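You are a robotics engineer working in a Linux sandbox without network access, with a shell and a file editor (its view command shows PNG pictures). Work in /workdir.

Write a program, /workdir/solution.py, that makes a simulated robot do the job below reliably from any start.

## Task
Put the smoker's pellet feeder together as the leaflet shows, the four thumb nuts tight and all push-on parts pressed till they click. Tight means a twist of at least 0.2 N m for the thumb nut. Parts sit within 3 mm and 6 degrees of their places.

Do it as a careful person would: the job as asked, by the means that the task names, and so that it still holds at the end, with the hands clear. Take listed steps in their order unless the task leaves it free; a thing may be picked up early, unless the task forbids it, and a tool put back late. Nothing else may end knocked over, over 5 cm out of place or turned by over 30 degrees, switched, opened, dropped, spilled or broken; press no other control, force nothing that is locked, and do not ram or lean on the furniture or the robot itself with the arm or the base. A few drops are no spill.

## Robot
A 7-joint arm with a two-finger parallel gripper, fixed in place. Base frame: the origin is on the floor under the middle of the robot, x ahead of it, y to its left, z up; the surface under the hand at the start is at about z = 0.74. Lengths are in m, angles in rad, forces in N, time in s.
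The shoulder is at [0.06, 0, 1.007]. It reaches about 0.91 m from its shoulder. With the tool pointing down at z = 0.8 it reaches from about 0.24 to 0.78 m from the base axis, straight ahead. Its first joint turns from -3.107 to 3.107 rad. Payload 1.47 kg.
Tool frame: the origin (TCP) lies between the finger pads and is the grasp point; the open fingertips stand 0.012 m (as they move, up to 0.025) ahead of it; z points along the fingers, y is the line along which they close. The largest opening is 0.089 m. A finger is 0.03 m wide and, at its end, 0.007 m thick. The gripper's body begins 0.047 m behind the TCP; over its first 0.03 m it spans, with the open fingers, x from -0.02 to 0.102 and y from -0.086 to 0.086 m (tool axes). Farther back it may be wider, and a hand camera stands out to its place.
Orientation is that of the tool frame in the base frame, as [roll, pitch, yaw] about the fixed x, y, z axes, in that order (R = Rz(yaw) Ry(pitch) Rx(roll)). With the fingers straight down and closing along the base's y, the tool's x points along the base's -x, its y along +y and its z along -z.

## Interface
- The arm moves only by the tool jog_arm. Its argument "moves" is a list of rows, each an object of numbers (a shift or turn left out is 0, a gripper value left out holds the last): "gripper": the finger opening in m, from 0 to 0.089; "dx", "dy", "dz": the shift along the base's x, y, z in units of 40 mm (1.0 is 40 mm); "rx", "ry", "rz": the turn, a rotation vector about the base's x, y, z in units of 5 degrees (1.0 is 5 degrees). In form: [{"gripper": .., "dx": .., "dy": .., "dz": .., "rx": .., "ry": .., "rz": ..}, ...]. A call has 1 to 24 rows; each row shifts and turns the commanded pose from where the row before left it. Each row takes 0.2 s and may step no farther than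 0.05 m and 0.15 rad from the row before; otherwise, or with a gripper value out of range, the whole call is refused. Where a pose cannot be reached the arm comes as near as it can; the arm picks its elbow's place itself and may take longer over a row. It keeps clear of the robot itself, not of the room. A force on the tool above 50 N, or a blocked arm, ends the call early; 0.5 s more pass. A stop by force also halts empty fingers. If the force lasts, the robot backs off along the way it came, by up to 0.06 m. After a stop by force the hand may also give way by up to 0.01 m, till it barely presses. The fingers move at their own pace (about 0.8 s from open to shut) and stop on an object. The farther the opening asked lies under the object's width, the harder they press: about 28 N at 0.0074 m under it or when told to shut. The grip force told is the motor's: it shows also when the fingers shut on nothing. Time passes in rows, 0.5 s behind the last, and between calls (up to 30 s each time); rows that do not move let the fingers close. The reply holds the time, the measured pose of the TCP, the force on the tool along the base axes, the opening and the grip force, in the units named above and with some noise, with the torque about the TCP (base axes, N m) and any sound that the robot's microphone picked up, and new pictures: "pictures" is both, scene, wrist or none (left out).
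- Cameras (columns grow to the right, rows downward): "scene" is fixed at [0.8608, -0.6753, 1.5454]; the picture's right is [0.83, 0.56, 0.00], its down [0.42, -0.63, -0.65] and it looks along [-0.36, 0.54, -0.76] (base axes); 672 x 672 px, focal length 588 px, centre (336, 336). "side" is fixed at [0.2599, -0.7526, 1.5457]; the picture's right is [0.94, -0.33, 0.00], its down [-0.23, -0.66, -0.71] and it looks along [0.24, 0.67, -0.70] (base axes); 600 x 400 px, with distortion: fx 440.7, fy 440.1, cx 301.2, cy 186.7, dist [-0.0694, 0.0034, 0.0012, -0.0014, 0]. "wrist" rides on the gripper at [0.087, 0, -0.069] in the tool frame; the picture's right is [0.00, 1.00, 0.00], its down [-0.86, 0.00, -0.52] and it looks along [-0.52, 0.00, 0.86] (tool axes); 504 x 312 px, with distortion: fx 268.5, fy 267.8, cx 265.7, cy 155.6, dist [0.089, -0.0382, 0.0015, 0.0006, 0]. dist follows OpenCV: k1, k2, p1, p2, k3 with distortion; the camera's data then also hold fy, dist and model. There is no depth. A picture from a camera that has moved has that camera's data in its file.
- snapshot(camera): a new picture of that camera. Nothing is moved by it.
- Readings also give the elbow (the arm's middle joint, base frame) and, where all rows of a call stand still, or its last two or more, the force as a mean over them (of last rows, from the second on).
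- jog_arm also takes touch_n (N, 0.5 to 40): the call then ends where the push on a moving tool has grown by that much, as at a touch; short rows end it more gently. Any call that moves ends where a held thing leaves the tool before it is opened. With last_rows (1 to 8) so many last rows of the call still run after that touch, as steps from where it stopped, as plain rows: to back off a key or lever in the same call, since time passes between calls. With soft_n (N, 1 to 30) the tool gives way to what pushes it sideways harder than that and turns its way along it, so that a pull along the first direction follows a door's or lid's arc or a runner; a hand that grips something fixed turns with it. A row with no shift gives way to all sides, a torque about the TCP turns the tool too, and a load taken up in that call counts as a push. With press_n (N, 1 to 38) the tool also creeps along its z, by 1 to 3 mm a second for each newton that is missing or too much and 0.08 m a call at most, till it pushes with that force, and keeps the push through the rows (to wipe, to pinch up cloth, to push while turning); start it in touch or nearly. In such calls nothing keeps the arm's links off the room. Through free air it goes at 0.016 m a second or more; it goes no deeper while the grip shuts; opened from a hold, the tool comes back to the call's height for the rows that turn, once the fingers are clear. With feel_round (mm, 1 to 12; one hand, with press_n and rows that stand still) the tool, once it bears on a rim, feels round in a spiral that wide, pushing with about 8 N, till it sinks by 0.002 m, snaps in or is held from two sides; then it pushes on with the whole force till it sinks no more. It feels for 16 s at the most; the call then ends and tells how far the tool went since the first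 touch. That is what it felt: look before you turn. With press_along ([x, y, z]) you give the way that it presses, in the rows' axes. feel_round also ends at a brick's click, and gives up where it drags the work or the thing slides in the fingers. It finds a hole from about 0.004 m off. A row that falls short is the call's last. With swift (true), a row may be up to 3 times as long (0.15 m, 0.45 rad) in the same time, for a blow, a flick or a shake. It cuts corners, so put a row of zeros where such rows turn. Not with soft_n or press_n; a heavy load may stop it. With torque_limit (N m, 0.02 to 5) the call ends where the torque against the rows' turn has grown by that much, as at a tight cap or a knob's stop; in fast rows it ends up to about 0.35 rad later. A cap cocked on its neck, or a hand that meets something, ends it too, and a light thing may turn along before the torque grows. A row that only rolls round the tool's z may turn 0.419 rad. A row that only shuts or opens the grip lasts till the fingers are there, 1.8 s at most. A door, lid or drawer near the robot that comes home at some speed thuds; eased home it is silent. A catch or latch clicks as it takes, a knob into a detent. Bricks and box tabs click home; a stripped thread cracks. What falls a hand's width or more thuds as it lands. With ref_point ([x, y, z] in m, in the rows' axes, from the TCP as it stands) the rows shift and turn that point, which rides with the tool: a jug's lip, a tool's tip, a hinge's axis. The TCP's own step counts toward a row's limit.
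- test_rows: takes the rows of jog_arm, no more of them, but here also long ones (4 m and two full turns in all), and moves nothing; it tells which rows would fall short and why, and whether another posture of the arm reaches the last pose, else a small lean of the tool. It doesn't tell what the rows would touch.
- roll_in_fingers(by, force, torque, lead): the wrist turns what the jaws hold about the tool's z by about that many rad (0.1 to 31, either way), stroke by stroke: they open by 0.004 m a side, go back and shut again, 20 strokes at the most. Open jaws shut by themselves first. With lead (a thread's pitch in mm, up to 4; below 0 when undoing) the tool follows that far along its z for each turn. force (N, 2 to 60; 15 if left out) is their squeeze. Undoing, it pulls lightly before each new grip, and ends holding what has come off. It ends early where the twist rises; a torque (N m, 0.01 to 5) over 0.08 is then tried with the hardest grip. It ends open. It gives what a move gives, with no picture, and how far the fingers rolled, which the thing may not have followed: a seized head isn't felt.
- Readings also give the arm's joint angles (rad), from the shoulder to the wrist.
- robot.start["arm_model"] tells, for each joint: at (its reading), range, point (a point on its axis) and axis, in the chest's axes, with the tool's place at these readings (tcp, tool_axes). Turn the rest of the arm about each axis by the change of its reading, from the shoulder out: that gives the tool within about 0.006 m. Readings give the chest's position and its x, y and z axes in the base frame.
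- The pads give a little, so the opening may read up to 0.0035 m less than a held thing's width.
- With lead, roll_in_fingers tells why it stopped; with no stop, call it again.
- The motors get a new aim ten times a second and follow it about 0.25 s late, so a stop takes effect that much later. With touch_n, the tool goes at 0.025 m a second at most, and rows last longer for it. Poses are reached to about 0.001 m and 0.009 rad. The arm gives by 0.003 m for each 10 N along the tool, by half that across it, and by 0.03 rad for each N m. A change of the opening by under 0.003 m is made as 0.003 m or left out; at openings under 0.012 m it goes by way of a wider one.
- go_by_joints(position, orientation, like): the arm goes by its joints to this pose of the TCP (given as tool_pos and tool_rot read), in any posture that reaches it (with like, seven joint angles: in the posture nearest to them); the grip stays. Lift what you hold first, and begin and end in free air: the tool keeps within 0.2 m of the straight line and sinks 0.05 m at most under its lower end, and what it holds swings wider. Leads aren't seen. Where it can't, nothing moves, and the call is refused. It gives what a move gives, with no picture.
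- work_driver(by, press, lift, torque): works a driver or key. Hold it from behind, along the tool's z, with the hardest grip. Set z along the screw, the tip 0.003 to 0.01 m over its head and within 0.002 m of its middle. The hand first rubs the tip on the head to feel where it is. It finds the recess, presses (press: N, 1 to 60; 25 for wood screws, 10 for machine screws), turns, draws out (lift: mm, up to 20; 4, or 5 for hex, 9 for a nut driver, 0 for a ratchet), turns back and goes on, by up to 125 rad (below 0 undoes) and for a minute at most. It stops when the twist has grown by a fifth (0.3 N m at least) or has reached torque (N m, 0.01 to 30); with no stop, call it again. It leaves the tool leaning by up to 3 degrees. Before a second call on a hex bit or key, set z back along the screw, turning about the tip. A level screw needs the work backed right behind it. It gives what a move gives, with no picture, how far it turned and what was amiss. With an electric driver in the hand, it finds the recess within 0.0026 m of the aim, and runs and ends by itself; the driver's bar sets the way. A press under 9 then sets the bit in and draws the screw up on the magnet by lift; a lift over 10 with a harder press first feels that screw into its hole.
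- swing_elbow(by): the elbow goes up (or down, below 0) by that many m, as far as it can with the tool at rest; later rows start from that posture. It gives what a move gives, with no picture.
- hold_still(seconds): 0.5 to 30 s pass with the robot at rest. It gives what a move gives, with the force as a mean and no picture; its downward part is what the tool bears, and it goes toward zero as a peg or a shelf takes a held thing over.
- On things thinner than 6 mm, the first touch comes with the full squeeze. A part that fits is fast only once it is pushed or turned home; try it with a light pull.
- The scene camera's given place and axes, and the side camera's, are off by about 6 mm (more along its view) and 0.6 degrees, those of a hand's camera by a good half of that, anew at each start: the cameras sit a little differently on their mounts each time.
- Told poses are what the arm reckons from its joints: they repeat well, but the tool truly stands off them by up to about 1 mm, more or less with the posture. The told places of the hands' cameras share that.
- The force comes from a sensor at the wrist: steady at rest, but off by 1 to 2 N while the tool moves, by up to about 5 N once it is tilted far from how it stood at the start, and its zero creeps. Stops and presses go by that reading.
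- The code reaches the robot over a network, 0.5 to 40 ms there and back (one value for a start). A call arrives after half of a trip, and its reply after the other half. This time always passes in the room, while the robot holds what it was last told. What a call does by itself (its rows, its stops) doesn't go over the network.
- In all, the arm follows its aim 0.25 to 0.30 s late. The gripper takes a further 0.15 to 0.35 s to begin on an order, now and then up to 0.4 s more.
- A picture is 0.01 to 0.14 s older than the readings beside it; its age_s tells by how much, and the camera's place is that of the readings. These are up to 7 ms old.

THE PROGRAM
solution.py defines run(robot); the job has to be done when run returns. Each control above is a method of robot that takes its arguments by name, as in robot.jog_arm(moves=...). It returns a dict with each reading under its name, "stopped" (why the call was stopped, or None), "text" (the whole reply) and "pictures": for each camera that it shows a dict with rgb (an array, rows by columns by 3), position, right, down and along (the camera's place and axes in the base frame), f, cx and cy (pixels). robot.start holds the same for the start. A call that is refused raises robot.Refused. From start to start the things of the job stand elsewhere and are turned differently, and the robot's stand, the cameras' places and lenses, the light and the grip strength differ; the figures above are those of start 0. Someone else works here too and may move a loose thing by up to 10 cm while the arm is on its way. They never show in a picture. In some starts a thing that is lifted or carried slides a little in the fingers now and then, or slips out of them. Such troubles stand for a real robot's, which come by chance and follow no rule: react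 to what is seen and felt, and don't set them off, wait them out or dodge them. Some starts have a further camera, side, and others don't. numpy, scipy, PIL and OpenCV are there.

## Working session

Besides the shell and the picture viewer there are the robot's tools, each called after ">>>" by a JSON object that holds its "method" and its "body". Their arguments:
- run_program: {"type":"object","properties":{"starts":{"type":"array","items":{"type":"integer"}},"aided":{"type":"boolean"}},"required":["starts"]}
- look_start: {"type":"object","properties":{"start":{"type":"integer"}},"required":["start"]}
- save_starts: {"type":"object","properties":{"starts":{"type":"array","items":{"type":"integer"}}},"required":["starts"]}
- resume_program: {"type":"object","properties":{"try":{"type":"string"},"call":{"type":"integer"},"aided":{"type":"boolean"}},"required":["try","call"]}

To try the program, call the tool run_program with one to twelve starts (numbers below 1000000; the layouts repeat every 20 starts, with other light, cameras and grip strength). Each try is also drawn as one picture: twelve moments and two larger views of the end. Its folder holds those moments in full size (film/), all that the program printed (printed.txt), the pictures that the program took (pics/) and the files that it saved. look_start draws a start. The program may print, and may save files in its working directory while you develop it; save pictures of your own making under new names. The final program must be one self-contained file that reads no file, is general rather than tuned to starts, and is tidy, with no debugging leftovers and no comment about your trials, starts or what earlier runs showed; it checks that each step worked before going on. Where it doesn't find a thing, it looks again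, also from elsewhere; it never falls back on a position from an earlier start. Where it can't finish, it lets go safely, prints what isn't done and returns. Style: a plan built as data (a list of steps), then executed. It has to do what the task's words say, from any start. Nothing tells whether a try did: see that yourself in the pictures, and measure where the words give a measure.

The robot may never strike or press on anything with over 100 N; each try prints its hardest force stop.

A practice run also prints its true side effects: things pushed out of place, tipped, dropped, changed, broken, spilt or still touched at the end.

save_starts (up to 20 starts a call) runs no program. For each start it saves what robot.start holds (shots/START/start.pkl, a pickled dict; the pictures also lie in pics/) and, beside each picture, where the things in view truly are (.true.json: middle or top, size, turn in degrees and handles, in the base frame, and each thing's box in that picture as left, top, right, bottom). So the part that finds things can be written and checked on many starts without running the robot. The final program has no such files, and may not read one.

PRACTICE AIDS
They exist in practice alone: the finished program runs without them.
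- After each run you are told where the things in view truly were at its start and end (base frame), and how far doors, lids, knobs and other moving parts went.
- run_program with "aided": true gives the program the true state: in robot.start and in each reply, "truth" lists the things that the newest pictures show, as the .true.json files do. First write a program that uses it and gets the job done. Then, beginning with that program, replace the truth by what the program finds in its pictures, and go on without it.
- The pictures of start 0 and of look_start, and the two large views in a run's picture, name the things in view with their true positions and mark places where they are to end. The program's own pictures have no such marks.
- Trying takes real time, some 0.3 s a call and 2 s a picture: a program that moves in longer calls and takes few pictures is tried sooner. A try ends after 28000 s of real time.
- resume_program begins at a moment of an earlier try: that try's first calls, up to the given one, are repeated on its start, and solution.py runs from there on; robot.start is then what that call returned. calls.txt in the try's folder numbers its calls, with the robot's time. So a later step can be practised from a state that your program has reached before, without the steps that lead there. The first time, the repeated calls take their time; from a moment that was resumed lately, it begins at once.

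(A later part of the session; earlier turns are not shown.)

```bash
cd /workdir; ls; ls dev runs; cat dev/geo.py
```

```text
dev
pics
runs
shots
solution.py
start0
dev:
base0.pkl
bundle.py
cam.py
fitbase.py
fitparts.py
geo.py
leaf.py
lib0.py
lib1.py
mont.py
show.sh

runs:
002_start0
003_start0
004_start0
005_start0
006_start0
007_start0
008_start0
009_start0
010_start0
011_start0
import numpy as np, cv2, pickle
from scipy.spatial.transform import Rotation as Rot
MM=1e-3
def pose(p=(0,0,0),yaw=0.):
    T=np.eye(4); c,s=np.cos(np.radians(yaw)),np.sin(np.radians(yaw)); T[:2,:2]=[[c,-s],[s,c]]; T[:3,3]=p; return T
def apply(T,P): return np.asarray(P)@T[:3,:3].T+T[:3,3]
def twist(v):
    T=np.eye(4); T[:3,:3]=Rot.from_rotvec(v[3:]).as_matrix(); T[:3,3]=v[:3]; return T
def lathe(profile,at=(0,0),n=32,axis='z'):
    a=(np.arange(n)+.5)*2*np.pi/n
    g=np.array([np.c_[r*np.cos(a)+at[0],r*np.sin(a)+at[1],np.full(n,h)] for r,h in profile],float)
    return g if axis=='z' else g[...,[2,0,1]]
def disc(r,lo,hi,at=(0,0),n=32,axis='z'): return lathe([(0,lo),(r,lo),(r,hi),(0,hi)],at,n,axis)
def box(x,y,z):
    ring=np.array([[x[0],y[0]],[x[1],y[0]],[x[1],y[1]],[x[0],y[1]]],float); mid=np.tile(ring.mean(0),(4,1))
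    return np.array([np.c_[r,np.full(4,h)] for r,h in ((mid,z[0]),(ring,z[0]),(ring,z[1]),(mid,z[1]))])
def bar(section,x):
    s=np.array(section,float); return np.array([np.c_[np.full(len(s),h),s] for h in x])
class Shape:
    def __init__(s,solids):
        V=[];Q=[];own=[];o=0
        for k,g in enumerate(solids):
            r,n=g.shape[:2]; i=np.arange(r*n).reshape(r,n)+o; j=np.roll(i,-1,1)
            Q.append(np.stack([i[:-1],j[:-1],j[1:],i[1:]],-1).reshape(-1,4)); V.append(g.reshape(-1,3)); o+=r*n; own+=[k]*(r*n)
        s.V=V=np.vstack(V)*MM; s.Q=Q=np.vstack(Q); s.own=np.array(own)
        N=np.cross(V[Q[:,2]]-V[Q[:,0]],V[Q[:,3]]-V[Q[:,1]]); s.area=np.linalg.norm(N,axis=1)/2; s.N=N=N/(2*s.area[:,None]+1e-15)
        ed={}
        for f,q in enumerate(Q):
            for a,b in zip(q,np.roll(q,-1)):
                if np.abs(V[a]-V[b]).max()>1e-6: ed.setdefault((min(a,b),max(a,b)),[]).append(f)
        s.E=np.array(list(ed)); s.EF=np.array([(f[0],f[-1]) for f in ed.values()])
        s.crease=(np.einsum('ij,ij->i',N[s.EF[:,0]],N[s.EF[:,1]])<0.8)|(s.EF[:,0]==s.EF[:,1])
        T=V[np.vstack([Q[:,[0,1,2]],Q[:,[0,2,3]]])]
        s.T=T[np.linalg.norm(np.cross(T[:,1]-T[:,0],T[:,2]-T[:,0]),axis=1)>1e-10]
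def hidden(eye,P,T,slack=0.0006):
    A=T-eye; D=P-eye
    n=np.cross(A,np.roll(A,-1,1)); vol=np.einsum('ij,ij->i',n[:,0],A[:,2]); n=n*np.sign(vol)[:,None,None]
    D32=D.astype(np.float32); n=n.astype(np.float32)
    a,b,c=D32@n[:,0].T,D32@n[:,1].T,D32@n[:,2].T
    far=(1-slack/np.linalg.norm(D,axis=1)).astype(np.float32)[:,None]
    return ((a>0)&(b>0)&(c>0)&((a+b+c)*far>np.abs(vol).astype(np.float32))).any(1)
class View:
    def __init__(s,p,mount=np.eye(4)):
        s.rgb=p['rgb']; s.f=np.array([p['f'],p.get('fy',p['f'])]); s.c=np.array([p['cx'],p['cy']]); s.dist=np.array(p.get('dist',[0]*5),float)
        s.told=np.eye(4); s.told[:3,:3]=Rot.from_matrix(np.array([p['right'],p['down'],p['along']]).T).as_matrix(); s.told[:3,3]=p['position']
        s.T=s.told@mount; s.img=s.rgb.astype(np.float32)
    def proj(s,P,T=None):
        T=s.T if T is None else T
        q=(P-T[:3,3])@T[:3,:3]; z=np.maximum(q[...,2],1e-3); x=q[...,0]/z; y=q[...,1]/z; r2=np.minimum(x*x+y*y,2.0)
        k1,k2,p1,p2,k3=s.dist; g=1+k1*r2+k2*r2*r2+k3*r2**3
        return np.stack([x*g+2*p1*x*y+p2*(r2+2*x*x),y*g+p1*(r2+2*y*y)+2*p2*x*y],-1)*s.f+s.c
    def ray(s,uv):
        uv=np.asarray(uv,float); K=np.array([[s.f[0],0,s.c[0]],[0,s.f[1],s.c[1]],[0,0,1]])
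        n=cv2.undistortPointsIter(uv.reshape(-1,1,2),K,s.dist,None,None,(3,30,1e-9)).reshape(-1,2)
        return (np.c_[n,np.ones(len(n))]@s.T[:3,:3].T).reshape(uv.shape[:-1]+(3,))
    def onz(s,uv,z):
        d=s.ray(uv); return s.T[:3,3]+d*((z-s.T[2,3])/d[...,2])[...,None]
def tri(views,uvs):
    A=np.zeros((3,3));b=np.zeros(3)
    for c,uv in zip(views,uvs):
        d=c.ray(uv); d/=np.linalg.norm(d); M=np.eye(3)-np.outer(d,d); A+=M; b+=M@c.T[:3,3]
    return np.linalg.solve(A,b)
FINGER=np.zeros((312,504),np.uint8)
cv2.fillPoly(FINGER,[np.array([[66,312],[135,205],[155,205],[172,262],[155,312]]),np.array([[462,312],[395,205],[374,205],[362,262],[382,312]])],1)
def outline(shape,T,view,step=3.,mask=FINGER):
    eye=apply(np.linalg.inv(T),view.T[:3,3]); V=shape.V
    side=np.einsum('ij,ij->i',shape.N,V[shape.Q[:,0]]-eye)<0
    e=np.flatnonzero(shape.crease|(side[shape.EF[:,0]]!=side[shape.EF[:,1]]))
    uv=view.proj(apply(T,V)); L=np.minimum(np.linalg.norm(uv[shape.E[e,0]]-uv[shape.E[e,1]],axis=1),600)/step
    c=np.cumsum(L); t=np.arange(.5,c[-1]); k=np.searchsorted(c,t); fr=(c[k]-t)/L[k]; e=e[k]
    A,B=V[shape.E[e,0]],V[shape.E[e,1]]; P=A+(B-A)*fr[:,None]
    uv=view.proj(apply(T,P)); h,w=view.rgb.shape[:2]
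    ok=(uv[:,0]>4)&(uv[:,0]<w-5)&(uv[:,1]>4)&(uv[:,1]<h-5)
    if mask is not None: ok[ok]=mask[uv[ok,1].astype(int),uv[ok,0].astype(int)]==0
    ok[ok]=~hidden(eye,P[ok],shape.T)
    d=view.proj(apply(T,P+(B-A)*1e-3))-uv; d/=np.linalg.norm(d,axis=1)[:,None]+1e-12
    return e[ok],fr[ok],P[ok],uv[ok],np.c_[-d[:,1],d[:,0]][ok]
def edge_offsets(view,uv,nrm,reach):
    s=np.arange(-reach-1,reach+1.01,0.5); tan=np.c_[nrm[:,1],-nrm[:,0]]
    prof=0
    for t in (-1,0,1):
        g=(uv[:,None]+nrm[:,None]*s[None,:,None]+t*tan[:,None]).astype(np.float32)
        prof=prof+cv2.remap(view.img,g[...,0],g[...,1],cv2.INTER_CUBIC,borderMode=cv2.BORDER_REPLICATE)/3
    d=np.linalg.norm(prof[:,2:]-prof[:,:-2],axis=2); s=s[1:-1]
    peak=(d[:,1:-1]>=d[:,2:])&(d[:,1:-1]>d[:,:-2])
    sc=peak*np.minimum(d[:,1:-1],25)*np.exp(-.5*(s[1:-1]/(reach*.6))**2)
    k=sc.argmax(1)+1; i=np.arange(len(uv)); a,b,c=d[i,k-1],d[i,k],d[i,k+1]
    off=s[k]+.25*np.clip((a-c)/(a-2*b+c-1e-9),-1,1)
    return off,np.where(sc.max(1)>0,b,0)
def draw(view,items,s=3,crop=None,gain=1.3,mask=FINGER):
    im=cv2.resize(view.rgb[...,::-1].copy(),None,fx=s,fy=s,interpolation=cv2.INTER_CUBIC); im=(255*np.clip(im/255*gain,0,1)**0.75).astype(np.uint8)
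    for shape,T in items:
        for u in outline(shape,T,view,2.,mask)[3]:
            cv2.circle(im,tuple(np.round(((u+.5)*s-.5)*16).astype(int).tolist()),10,(0,255,0),-1,cv2.LINE_AA,4)
    if crop: im=im[int(crop[1]*s):int(crop[3]*s),int(crop[0]*s):int(crop[2]*s)]
    return im
def loadv(f,mount=np.eye(4)): return View(pickle.load(open(f,'rb'))[0],mount)
def grid(ims,cols,out='/tmp/a.png'):
    ims=list(ims)
    while len(ims)%cols: ims.append(np.zeros_like(ims[0]))
    cv2.imwrite(out,np.vstack([np.hstack(ims[i:i+cols]) for i in range(0,len(ims),cols)]))
```

```bash
cd /workdir; cat dev/lib1.py; echo ------; cat solution.py | tail -80; tail -5 runs/011_start0/calls.txt
```

```text
import numpy as np, cv2, pickle
from scipy.spatial.transform import Rotation as Rot
DOWN=np.diag([-1.,1,-1])
SH=np.array([.06,0,1.007])
CAMP=np.array([0.087,0,-0.069]); CAMZ=np.array([-0.518,0,0.8554])
def Rz(a): return Rot.from_euler('z',a,degrees=True).as_matrix()
def Ry(a): return Rot.from_euler('y',a,degrees=True).as_matrix()
def tool(p,yaw,tilt=0):
    T=np.eye(4); T[:3,:3]=Rz(yaw)@Ry(-tilt)@DOWN; T[:3,3]=p; return T
def stretch(T):
    z=T[:3,2]; v=T[:3,3]-.247*z-SH; a=v@z
    return np.hypot(a,np.linalg.norm(v-a*z)-.076)
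def azim(p): return np.degrees(np.arctan2(p[1],p[0]-.06))
def split(T):
    M=T[:3,:3]@DOWN; yaw=np.degrees(np.arctan2(M[1,0]-M[0,1],M[0,0]+M[1,1]))
    return yaw,Rot.from_matrix(Rz(-yaw)@M).as_rotvec()
def view(C,yaw,tilt=0,dist=.168):
    T=tool((0,0,0),yaw,tilt); T[:3,3]=np.array(C)-T[:3,:3]@(dist*CAMZ+CAMP); return T
class Arm:
    def __init__(s,robot):
        s.r=robot; s.last=robot.start; s.aim=s.T; s.opening=None
    @property
    def T(s):
        T=np.eye(4); T[:3,:3]=Rot.from_euler('xyz',s.last['tool_rot']).as_matrix(); T[:3,3]=s.last['tool_pos']; return T
    @property
    def pos(s): return np.array(s.last['tool_pos'])
    def jog(s,rows,**k):
        s.last=s.r.jog_arm(moves=rows,**k); return s.last
    def rows(s,A,B,step):
        ya,ta=split(A); yb,tb=split(B)
        want=azim(A[:3,3])+180-np.degrees(s.last['joint angles'][6]); ya+=360*np.round((want-ya)/360)
        want=azim(B[:3,3])+180; yb+=360*np.round((want-yb)/360)
        d=B[:3,3]-A[:3,3]
        n=int(max(1,np.ceil(np.linalg.norm(d)/step),np.ceil((abs(yb-ya)+np.degrees(np.linalg.norm(tb-ta)))/8)))
        R=[Rz(ya+(yb-ya)*f)@Rot.from_rotvec(ta+(tb-ta)*f).as_matrix() for f in np.linspace(0,1,n+1)]
        return [dict(zip(['dx','dy','dz','rx','ry','rz'],np.r_[d/n/.04,np.degrees(Rot.from_matrix(b@a.T).as_rotvec())/5].tolist())) for a,b in zip(R,R[1:])]
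    def go(s,T,step=.04,settle=0,grip=None,**k):
        rows=s.rows(s.aim,T,step)+[{} for _ in range(settle)]
        if grip is not None: rows[0]['gripper']=grip
        for i in range(0,len(rows),24):
            s.jog(rows[i:i+24],**k)
            if s.last['stopped']: break
        s.aim=T.copy(); e=np.linalg.norm(s.pos-T[:3,3])
        if s.last['stopped'] or e>.003:
            if not k: print('SHORT',(T[:3,3]*1e3).round(1),((s.pos-T[:3,3])*1e3).round(1),s.last['stopped'],[k for k in s.last if 'reach' in k])
            s.aim=s.T
        return s.last
    def up(s,z=.95):
        T=s.aim.copy(); T[2,3]=max(T[2,3],z); return T
    def travel(s,T,z=.95,**k):
        def top(T):
            T=T.copy(); T[2,3]=max(T[2,3],z)
            while stretch(T)>.635: T[:2,3]-=.005*(T[:2,3]-SH[:2])/np.linalg.norm(T[:2,3]-SH[:2])
            return T
        s.go(top(s.aim)); s.go(top(T)); return s.go(T,**k)
    def grip(s,w): return s.jog([{'gripper':w}])
    def snap(s,tag=None,cam='wrist'):
        r=s.r.snapshot(camera=cam); p=r['pictures'][cam]
        if tag: pickle.dump((p,{k:v for k,v in s.last.items() if k not in('pictures','truth','text')},r.get('truth')),open(tag+'.pkl','wb'))
        return p
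def tip(w): return 12+np.sqrt(55**2-(w/2-9)**2)-42
def onbase(x,y,z=0): return np.array([570.1+y,0.2-x,740+z])*1e-3
SKIP=('t','tool_pos','tool_rot','ft_force','wrist_torque','gripper_width','grip_force','joint angles','elbow','chest position','chest axes','pictures','truth','text','stopped','mean force',"joints allow a turn about the tool's z of")
def pr(a,tag):
    l=a.last; print(tag,l['t'],'p',(a.pos*1e3).round(1),'F',l['ft_force'],'M',l['wrist_torque'],'w',l['gripper_width'],l['grip_force'],(l['stopped'] or '')[:50],{k:v for k,v in l.items() if k not in SKIP and not k.startswith('stopped in')} or '')
def exact(a,T,n=3):
    a.go(T,settle=1)
    for i in range(n):
        e=T[:3,3]-a.pos
        if np.linalg.norm(e[:2])<.00035: break
        A=a.aim.copy(); A[:3,3]+=e*.7; a.go(A,settle=1)
def shifted(T,dz,dx=0,dy=0):
    T=T.copy(); T[:3,3]+=np.array([dx,dy,dz])*1e-3; return T
def pick(a,name,xy,zfoot,tipz,yaw,w,margin=14):
    G=tool([xy[0]*1e-3,xy[1]*1e-3,(zfoot+tipz+tip(w))*1e-3],yaw)
    a.grip(min(.089,(w+margin)*1e-3)); a.travel(shifted(G,45)); exact(a,shifted(G,25)); a.go(shifted(a.aim,-25),step=.008,settle=1)
    a.grip(0); pr(a,name+' grip'); dx=a.pos*1e3-[xy[0],xy[1],zfoot]; a.snap(name+'_g')
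    a.go(shifted(a.aim,35),step=.01,settle=2); pr(a,name+' lift')
    return dx[2]
def down(a,mm,touch=3):
    a.go(shifted(a.aim,-mm),step=.002,touch_n=touch)
def press(a,n,rows=8,**k):
    a.jog([{} for _ in range(rows)],press_n=n,**k); a.aim=a.T
def place(a,name,seat,h,yaw,above,w,force=0,release=True,margin=10):
    S=tool(seat+[0,0,h*1e-3],yaw); print(name,'seat tcp',(S[:3,3]*1e3).round(1))
    a.travel(shifted(S,above+25),z=.99); exact(a,shifted(S,above)); pr(a,' above'); a.snap(name+'_a')
    down(a,above+4); pr(a,' touch')
    for f in ((8,force) if force else ()):
        press(a,f); pr(a,' press%d'%f)
    if release:
        a.grip((w+margin)*1e-3); pr(a,' open'); a.aim=a.T; a.go(shifted(a.aim,50),step=.01,settle=2); a.snap(name+'_r')
def push(a,force,slant=.17,mm=None):
    u=(a.aim[:2,3]-SH[:2]); u/=np.linalg.norm(u); mm=mm or force*.7+6
    T0=a.aim.copy(); a.go(shifted(a.aim,-mm,*(-u*slant*mm)),step=.0015,touch_n=force)
def place2(a,name,seat,h,yaw,above,w,force=0,release=True,margin=10):
    S=tool(seat+[0,0,h*1e-3],yaw); print(name,'seat tcp',(S[:3,3]*1e3).round(1))
    a.travel(shifted(S,above+25),z=1.0); exact(a,shifted(S,above)); pr(a,' above'); a.snap(name+'_a')
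    down(a,above+4); pr(a,' touch')
    if force:
        down(a,max(0,(a.pos[2]-S[2,3])*1e3)+8,8); pr(a,' touch8')
        push(a,force); pr(a,' push')
    if release:
        a.grip(min(.089,(w+margin)*1e-3)); pr(a,' open'); a.aim=a.T; a.go(shifted(a.aim,50),step=.01,settle=2); a.snap(name+'_r')
def screw(a,S,yaw,half,limit=.2):
    z0=a.pos[2]; turned=0; n=int(np.ceil(2*half/20)); dz=-2*half/360/n/40
    a.go(tool([S[0],S[1],z0],yaw+half))
    for k in range(60):
        a.jog([{'rz':-2*half/n/5,'dz':dz} for i in range(n)],torque_limit=limit); turned+=2*half
        pr(a,' stroke%d'%k); st=a.last['stopped']; a.aim=tool([S[0],S[1],z0-turned/360e3],yaw-half)
        if st: break
        a.jog([{'gripper':.034}]+[{'rz':2*half/n/5} for i in range(n)]+[{'gripper':0}])
    a.aim=a.T
    for i in range(2):
        a.jog([{'rz':-.4} for i in range(8)],torque_limit=.3); pr(a,' tight'); print(a.last['tool_rot']); a.aim=a.T
    a.grip(.036); pr(a,' open'); a.aim=a.T; a.go(shifted(a.aim,40),step=.01,settle=2)
------
            s.jog(rows[i:i+24],**k)
            if s.last['stopped']: break
        s.aim=T.copy(); e=np.linalg.norm(s.pos-T[:3,3])
        if s.last['stopped'] or e>.003:
            if not k: print('SHORT',(T[:3,3]*1e3).round(1),((s.pos-T[:3,3])*1e3).round(1),s.last['stopped'],[k for k in s.last if 'reach' in k])
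            s.aim=s.T
        return s.last
    def up(s,z=.95):
        T=s.aim.copy(); T[2,3]=max(T[2,3],z); return T
    def travel(s,T,z=.95,**k):
        def top(T):
            T=T.copy(); T[2,3]=max(T[2,3],z)
            while stretch(T)>.635: T[:2,3]-=.005*(T[:2,3]-SH[:2])/np.linalg.norm(T[:2,3]-SH[:2])
            return T
        s.go(top(s.aim)); s.go(top(T)); return s.go(T,**k)
    def grip(s,w): return s.jog([{'gripper':w}])
    def snap(s,tag=None,cam='wrist'):
        r=s.r.snapshot(camera=cam); p=r['pictures'][cam]
        if tag: pickle.dump((p,{k:v for k,v in s.last.items() if k not in('pictures','truth','text')},r.get('truth')),open(tag+'.pkl','wb'))
        return p
def tip(w): return 12+np.sqrt(55**2-(w/2-9)**2)-42
def onbase(x,y,z=0): return np.array([570.1+y,0.2-x,740+z])*1e-3
SKIP=('t','tool_pos','tool_rot','ft_force','wrist_torque','gripper_width','grip_force','joint angles','elbow','chest position','chest axes','pictures','truth','text','stopped','mean force',"joints allow a turn about the tool's z of")
def pr(a,tag):
    l=a.last; print(tag,l['t'],'p',(a.pos*1e3).round(1),'F',l['ft_force'],'M',l['wrist_torque'],'w',l['gripper_width'],l['grip_force'],(l['stopped'] or '')[:50],{k:v for k,v in l.items() if k not in SKIP and not k.startswith('stopped in')} or '')
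def exact(a,T,n=3):
    a.go(T,settle=1)
    for i in range(n):
        e=T[:3,3]-a.pos
        if np.linalg.norm(e[:2])<.00035: break
        A=a.aim.copy(); A[:3,3]+=e*.7; a.go(A,settle=1)
def shifted(T,dz,dx=0,dy=0):
    T=T.copy(); T[:3,3]+=np.array([dx,dy,dz])*1e-3; return T
def pick(a,name,xy,zfoot,tipz,yaw,w,margin=14):
    G=tool([xy[0]*1e-3,xy[1]*1e-3,(zfoot+tipz+tip(w))*1e-3],yaw)
    a.grip(min(.089,(w+margin)*1e-3)); a.travel(shifted(G,45)); exact(a,shifted(G,25)); a.go(shifted(a.aim,-25),step=.008,settle=1)
    a.grip(0); pr(a,name+' grip'); dx=a.pos*1e3-[xy[0],xy[1],zfoot]; a.snap(name+'_g')
    a.go(shifted(a.aim,35),step=.01,settle=2); pr(a,name+' lift')
    return dx[2]
def down(a,mm,touch=3):
    a.go(shifted(a.aim,-mm),step=.002,touch_n=touch)
def press(a,n,rows=8,**k):
    a.jog([{} for _ in range(rows)],press_n=n,**k); a.aim=a.T
def place(a,name,seat,h,yaw,above,w,force=0,release=True,margin=10):
    S=tool(seat+[0,0,h*1e-3],yaw); print(name,'seat tcp',(S[:3,3]*1e3).round(1))
    a.travel(shifted(S,above+25),z=.99); exact(a,shifted(S,above)); pr(a,' above'); a.snap(name+'_a')
    down(a,above+4); pr(a,' touch')
    for f in ((8,force) if force else ()):
        press(a,f); pr(a,' press%d'%f)
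    if release:
        a.grip((w+margin)*1e-3); pr(a,' open'); a.aim=a.T; a.go(shifted(a.aim,50),step=.01,settle=2); a.snap(name+'_r')
def push(a,force,slant=.17,mm=None):
    u=(a.aim[:2,3]-SH[:2]); u/=np.linalg.norm(u); mm=mm or force*.7+6
    T0=a.aim.copy(); a.go(shifted(a.aim,-mm,*(-u*slant*mm)),step=.0015,touch_n=force)
def place2(a,name,seat,h,yaw,above,w,force=0,release=True,margin=10):
    S=tool(seat+[0,0,h*1e-3],yaw); print(name,'seat tcp',(S[:3,3]*1e3).round(1))
    a.travel(shifted(S,above+25),z=1.0); exact(a,shifted(S,above)); pr(a,' above'); a.snap(name+'_a')
    down(a,above+4); pr(a,' touch')
    if force:
        down(a,max(0,(a.pos[2]-S[2,3])*1e3)+8,8); pr(a,' touch8')
        push(a,force); pr(a,' push')
    if release:
        a.grip(min(.089,(w+margin)*1e-3)); pr(a,' open'); a.aim=a.T; a.go(shifted(a.aim,50),step=.01,settle=2); a.snap(name+'_r')
def screw(a,S,yaw,half,limit=.2):
    z0=a.pos[2]; turned=0; n=int(np.ceil(2*half/20)); dz=-2*half/360/n/40
    a.go(tool([S[0],S[1],z0],yaw+half))
    for k in range(60):
        a.jog([{'rz':-2*half/n/5,'dz':dz} for i in range(n)],torque_limit=limit); turned+=2*half
        pr(a,' stroke%d'%k); st=a.last['stopped']; a.aim=tool([S[0],S[1],z0-turned/360e3],yaw-half)
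        if st: break
        a.jog([{'gripper':.034}]+[{'rz':2*half/n/5} for i in range(n)]+[{'gripper':0}])
    a.aim=a.T
    for i in range(2):
        a.jog([{'rz':-.4} for i in range(8)],torque_limit=.3); pr(a,' tight'); print(a.last['tool_rot']); a.aim=a.T
    a.grip(.036); pr(a,' open'); a.aim=a.T; a.go(shifted(a.aim,40),step=.01,settle=2)
def run(robot):
    a=Arm(robot); a.go(shifted(a.aim,40))
    h=pick(a,'nut',(496,-358.8),752,29,180,26,12); S=onbase(-58,36,70); place2(a,'nut',S,h,255,20,26,0,False); screw(a,S,180,75)
    h=pick(a,'motor',(699.9,-250.2),740,96,86.3,56); place2(a,'motor',onbase(128,0,9),h,90,24,56,8)
    h=pick(a,'nut',(436,-354.8),752,29,180,26,12); S=onbase(128,58,12); place2(a,'nut3',S,h,205,20,26,0,False); screw(a,S,180,25); a.snap('nut3_r')
360 801.0 s jog_arm
361 802.1 s jog_arm
362 803.3 s jog_arm
363 805.3 s jog_arm
364 805.4 s snapshot
```

```bash
cd /workdir; cat dev/bundle.py; echo -----; cat dev/fitbase.py; echo -----; cat dev/fitparts.py; cat dev/mont.py dev/show.sh
```

```text
from geo import *
def bundle(build,par,free,views,T0,mount,fit_mount=True,reaches=(5,4,3,2,2,1.5,1.5),fit_pose=(0,1,5),per_view=False,verbose=True,step=3):
    """build(par)->solids"""
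    par=dict(par); T=T0.copy(); mount=mount.copy(); pv=np.zeros((len(views),3))
    for reach in reaches:
        sh=Shape(build(par)); dV=[]
        for k in free:
            q=dict(par); q[k]+=.01; dV.append((np.vstack([g.reshape(-1,3) for g in build(q)])*MM-sh.V)/.01)
        Js=[];rs=[];ws=[];vi=[]
        for iv,v in enumerate(views):
            v.T=pose(pv[iv])@v.told@mount
            e,fr,P,uv,n=outline(sh,T,v,step)
            if len(e)<3: continue
            off,st=edge_offsets(v,uv,n,reach); cols=[]
            for d in dV:
                dP=d[sh.E[e,0]]*(1-fr[:,None])+d[sh.E[e,1]]*fr[:,None]
                cols.append((v.proj(apply(T,P+dP*.01))-uv)/.01)
            for k in fit_pose:
                z=np.zeros(6); z[k]=1e-6; cols.append((v.proj(apply(T@twist(z),P))-uv)/1e-3)
            if fit_mount:
                for k in range(6):
                    z=np.zeros(6); z[k]=1e-6; cols.append((v.proj(apply(T,P),v.T@twist(z))-uv)/1e-3)
            if per_view:
                for jv in range(len(views)):
                    for k in range(3):
                        z=np.zeros(3); z[k]=1e-6
                        cols.append((v.proj(apply(T,P),pose(z)@v.T)-uv)/1e-3 if jv==iv else np.zeros_like(uv))
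            Js.append(np.einsum('kij,ij->ik',np.array(cols),n)); rs.append(off); ws.append(np.clip((st-4)/16,0,1)); vi.append(np.full(len(e),iv))
        J=np.vstack(Js); r=np.concatenate(rs); w0=np.concatenate(ws); vi=np.concatenate(vi); x=np.zeros(J.shape[1])
        lam=np.full(J.shape[1],0.5); x0=np.zeros(J.shape[1])
        if per_view: lam[-3*len(views):]=20; x0[-3*len(views):]=-pv.ravel()*1e3
        for it in range(6):
            w=w0/(1+((r-J@x)/(reach*(1 if it==0 else .25)))**2)
            H=J.T@(J*w[:,None])+np.diag(lam); x=np.linalg.solve(H,J.T@(w*r)+lam*x0)
        i=0
        for k in free: par[k]+=x[i]; i+=1
        z=np.zeros(6); z[list(fit_pose)]=x[i:i+len(fit_pose)]*1e-3; i+=len(fit_pose); T=T@twist(z)
        if fit_mount: mount=mount@twist(x[i:i+6]*1e-3); i+=6
        if per_view: pv+=x[i:].reshape(-1,3)*1e-3
        res=np.abs(r-J@x)[w0>.5]
    if verbose:
        print('med res %.3f in.5 %.2f n %d'%(np.median(res),np.mean(res<.5),len(res)))
        sd=np.sqrt(np.diag(np.linalg.inv(H)))
        print(' '.join('%s=%.2f%s'%(k,par[k],'?' if sd[i]>.35 else '') for i,k in enumerate(free)))
        print('pose',(T[:3,3]*1e3).round(2),Rot.from_matrix(T[:3,:3]).as_euler('xyz',degrees=True).round(2))
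        if fit_mount: print('mount',(mount[:3,3]*1e3).round(2),np.degrees(Rot.from_matrix(mount[:3,:3]).as_rotvec()).round(3))
    for iv,v in enumerate(views): v.T=pose(pv[iv])@v.told@mount
    return par,T,mount,pv
-----
from bundle import *
import glob
def base(p):
    S=[box((-p['L'],p['L']),(-p['W'],p['W']),(0,p['H'])),
       lathe([(p['ri'],p['H']),(p['ri'],p['rh']),(p['ro'],p['rh']),(p['ro'],p['H'])],(p['rx'],0)),
       lathe([(p['si'],p['H']),(p['si'],p['sh']),(p['so'],p['sh']),(p['so'],p['H'])],(p['sx'],p['sy']),20),
       box((p['lx0'],p['lx1']),(p['ly0'],p['ly1']),(p['H']-.2,p['H']+.1)),
       box((p['bx0'],p['bx1']),(-p['bi'],p['bi']),(p['H'],p['bz']))]
    for s in (-1,1):
        S+=[disc(p['mr'],p['H'],p['mh'],(p['mx'],s*p['my']),12),disc(p['cr'],p['fz'],p['ch'],(p['cx'],s*p['cy']),12),disc(p['pr'],p['bh'],p['ph'],(p['px'],s*p['py']),12),
            box((p['fx0'],p['fx1']),(s*p['fy0'],s*p['fy1']),(p['fz']-p['ft'],p['fz'])),
            box((p['bx0'],p['bx1']),(s*p['bi'],s*p['bw']),(p['H'],p['bh'])),
            box((p['kx0'],p['kx1']),(s*p['ky0'],s*p['ky1']),(60,p['kz']))]
    S.append(bar([(-20.5,66),(-19.5,59),(-13,50),(-4,47),(4,47),(13,50),(19.5,59),(20.5,66),(0,55)],(p['tx'],43)))
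    return S
par=dict(L=170,W=72,H=8,ri=31,ro=34,rh=15,rx=-128,si=5.5,so=11,sh=42,sx=-153,sy=54,lx0=-60,lx1=40,ly0=-68,ly1=-52,bx0=43,bx1=61,bw=20,bz=67,bh=74,bi=6,mr=3,mh=24,mx=128,my=58,cr=3,ch=82,cx=-59,cy=36,pr=2,ph=84,px=52,py=13.5,fx0=-78,fx1=43,fy0=19,fy1=47,fz=67,ft=2,kx0=-90,kx1=-81,ky0=6,ky1=9,kz=74,tx=-96)
if __name__=='__main__':
    fs=sorted(glob.glob('../runs/008_start0/base*.pkl')); views=[loadv(f) for f in fs]
    T=pose([.570,0,.74],-90); m=twist(np.array([-.28e-3,-1.64e-3,-2.65e-3,0,.0023,0]))
    b=base
    _,T,m,_=bundle(b,par,[],views,T,m,reaches=(4,3))
    par,T,m,_=bundle(b,par,list(par),views,T,m,reaches=(3,3,2,2,1.5))
    par,T,m,pv=bundle(b,par,list(par),views,T,m,per_view=True,reaches=(2,2,1.5,1.5))
    print((pv*1e3).std(0),np.abs(pv*1e3).max(0))
    pickle.dump((par,T,m),open('base0.pkl','wb'))
    sh=Shape(b(par))
    grid([draw(views[fs.index('../runs/008_start0/'+k+'.pkl')],[(sh,T)],2.6,(110,20,410,250)) for k in ('baseA_270_0','baseA_90_-25','baseC_180_0','baseA_30_25')],2)
-----
from bundle import *
import glob,sys,json
def turn(g,a): return g@pose(yaw=a)[:3,:3].T
def pot(p): return [lathe([(0,0),(p['ro'],0),(p['ro'],p['h']),(p['ri'],p['h']),(p['ri'],p['f']),(0,p['f'])])]
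def grate(p): return [lathe([(p['ri'],0),(p['ro'],0),(p['ro'],p['t']),(p['ri'],p['t']),(p['ri'],0)]),disc(p['r'],0,p['h'],n=16)]
def throat(p): return [lathe([(p['a'],0),(p['b'],0),(p['b'],p['z1']),(p['c'],p['z1']),(p['ro'],p['z2']),(p['ro'],p['h']),(p['ri'],p['h']),(p['ri'],p['z3']),(p['rl'],p['z3']),(p['a'],p['z1']),(p['a'],0)])]
def cover(p):
    W,w,t,H=p['W'],p['w'],p['t'],p['H']
    return [bar([(-W,0),(-W,t),(-w,t),(-w,H),(w,H),(w,t),(W,t),(W,0),(w-t,0),(w-t,H-t),(t-w,H-t),(t-w,0)],(-p['L'],p['L'])),
      lathe([(p['ro'],H),(p['ro'],p['h']),(p['ri'],p['h']),(p['ri'],H)],(p['cx'],0),24)]+[lathe([(p['hr'],t),(p['hr'],t+.01)],(p['hx'],s*p['hy']),12) for s in (-1,1)]
def auger(p):
    S=[disc(p['r'],-p['L'],p['L'],(0,p['z']),16,'x'),disc(p['cr'],p['cx']-p['ct'],p['cx']+p['ct'],(0,p['z']),16,'x')]
    R=Rot.from_rotvec([0,p['ty'],p['tz']],degrees=True).as_matrix()
    return S+[disc(p['fr'],-p['ft'],p['ft'],(0,0),20,'x')@R.T+(p['f0']+k*p['fp'],0,p['z']) for k in range(5)]
def ign(p): return [lathe([(0,0),(p['s'],0),(p['s'],p['z']),(p['r'],p['z']),(p['r'],p['h']),(0,p['h'])],n=16),lathe([(p['b'],0),(p['b'],p['bh']),(p['bi'],p['bh'])],n=16)]
def nut(p): return [lathe([(0,0),(p['s'],0),(p['s'],p['z']),(p['r'],p['z']),(p['r'],p['h']),(0,p['h'])],n=16)]
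def fan(p):
    b=bar([(-p['w'],p['z']-p['d']),(p['w'],p['z']+p['d'])],(6,p['R']))
    return [disc(p['r'],0,p['h'],n=16)]+[turn(b,60*k) for k in range(6)]
def clip(p):
    w,H,c,i=p['w'],p['H'],p['c'],p['i']
    return [bar([(-w,0),(-w,p['hs']),(-c,H),(c,H),(w,p['hs']),(w,0),(i,0),(i,p['ih']),(-i,p['ih']),(-i,0)],(-p['L'],p['L']))]
def cap(p): return [box((-p['a'],p['a']),(-p['b'],p['b']),(0,p['h']))]+[lathe([(p['r'],p['h']),(p['r'],p['h']+.01)],(0,s*p['y']),12) for s in (-1,1)]
def motor(p):
    return [box((-p['fa'],p['fa']),(-p['fb'],p['fb']),(0,p['ft'])),box((-p['a'],p['a']),(-p['b'],p['b']),(p['ft'],p['bh'])),
      lathe([(p['cr'],p['bh']),(p['cr'],p['d0']),(p['dr'],p['d0']),(p['dr'],p['d1']),(p['er'],p['d1']),(p['er'],p['d2']),(0,p['d2'])]),disc(p['sr'],p['d2'],p['h'],n=12),
      disc(p['or'],-p['ol'],-p['a'],(0,p['oz']),12,'x')]+[lathe([(p['hr'],p['ft']),(p['hr'],p['ft']+.01)],(0,s*p['hy']),12) for s in (-1,1)]
def cowl(p): return [lathe([(p['ri'],0),(p['ro'],0),(p['ro'],p['h']),(p['ri'],p['h']),(p['ri'],0)])]
M={'pot':(pot,dict(ro=30,ri=27,h=42,f=4),(485,230,740),0),
'grate':(grate,dict(ro=26,ri=21,t=8,r=6,h=58),(488,314,740),0),
'guard':(grate,dict(ro=25.5,ri=21.5,t=5,r=6,h=34),(589,280,740),0),
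'throat':(throat,dict(a=12,b=15,c=17,z1=8,z2=36,ro=29,ri=26.5,h=52,z3=38,rl=24),(568,418,740),0),
'cover':(cover,dict(W=47,w=21,t=2,H=30,L=58,ro=19,ri=15.5,h=38,cx=32,hr=3.8,hx=-41,hy=36),(716,232,740),-97),
'auger':(auger,dict(r=5,L=83,z=29,cr=9,cx=47,ct=1.5,fr=16,f0=-54,fp=22,ft=1.2,ty=11,tz=2),(707,37,740),-105),
'ign':(ign,dict(s=5,z=30,r=8,h=54,b=10,bh=18,bi=5.5),(559,-394,752),0),
'nut':(nut,dict(s=7,z=26,r=13,h=38),(492,-419,752),0),
'fan':(fan,dict(w=4,z=6,d=3,R=22,r=7,h=20),(541,-253,740),-89),
'clip':(clip,dict(w=11,H=20,c=7,hs=16,i=5.5,ih=14,L=16),(332,-297,740),-125),
'cap':(cap,dict(a=9,b=20,h=18,r=2.5,y=13.5),(717,-141,740),-103),
'motor':(motor,dict(fa=25,fb=70,ft=3,a=22,b=22,bh=78,cr=21,d0=104,dr=28,d1=109,er=25.5,d2=112,sr=2.5,h=126,ol=47,oz=64,hr=3.8,hy=58,**{'or':5}),(699.3,-251,740),-94),
'cowl':(cowl,dict(ro=28,ri=25.5,h=32),(750,-387,740),0)}
if __name__=='__main__':
    _,_,m=pickle.load(open('base0.pkl','rb')); m=m@twist(np.r_[np.array([0,-.518,.855])*.7e-3,0,0,0])
    ims=[]
    for k in sys.argv[1:]:
        b,par,c,yaw=M[k]; fs=sorted(glob.glob(f'../runs/008_start0/{k}_*.pkl'))
        if k=='clip': fs=sorted(glob.glob(f'../runs/006_start0/{k}_*.pkl')); c=(374,-221,740); yaw=-127
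        if k in('cowl',): fs+=glob.glob('../runs/008_start0/motor_1*.pkl')
        views=[loadv(f,m) for f in fs]; T=pose(np.array(c)*MM,yaw); print('==',k,len(fs))
        fp=(0,1,5) if yaw else (0,1)
        _,T,_,_=bundle(b,par,[],views,T,m,False,(5,4,3),fp,verbose=False,step=1.5)
        par,T,_,_=bundle(b,par,list(par),views,T,m,False,(4,3,3,2,2,1.5),fp,step=1.5)
        sh=Shape(b(par)); R=110 if k in('cover','auger','motor') else 65
        for v in (views[0],views[len(views)//2],views[-1]):
            u=np.clip(v.proj(apply(T,sh.V.mean(0))),(R,R),(504-R,312-R)).astype(int)
            ims.append(cv2.resize(draw(v,[(sh,T)],390/(2*R),(u[0]-R,u[1]-R,u[0]+R,u[1]+R)),(390,390)))
    grid([ims[3*j+i] for i in range(3) for j in range(len(ims)//3)],len(ims)//3)
import sys,pickle,cv2,numpy as np
def mont(files,cols=2,s=1.5,crop=None,gain=1.3,out='/tmp/a.png'):
    ims=[]
    for f in files:
        im=pickle.load(open(f,'rb'))[0]['rgb'][...,::-1] if f.endswith('pkl') else cv2.imread(f)
        if crop: im=im[crop[1]:crop[3],crop[0]:crop[2]]
        im=cv2.resize(np.ascontiguousarray(im),None,fx=s,fy=s,interpolation=cv2.INTER_CUBIC)
        im=(255*np.clip(im/255*gain,0,1)**0.75).astype(np.uint8)
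        cv2.putText(im,f.split('/')[-1][:-4],(5,15),0,0.5,(255,255,0),1)
        ims.append(im)
    while len(ims)%cols: ims.append(np.zeros_like(ims[0]))
    cv2.imwrite(out,np.vstack([np.hstack(ims[i:i+cols]) for i in range(0,len(ims),cols)]))
if __name__=='__main__': mont(sys.argv[1:])
#!/bin/bash
grep -E " p \[|seat|SHORT|^#" $1/printed.txt | sed -e 's/stopped in row \([0-9]*\): the force on the tool changed.*/TOUCH\1/' | cut -c1-${2:-220}
```

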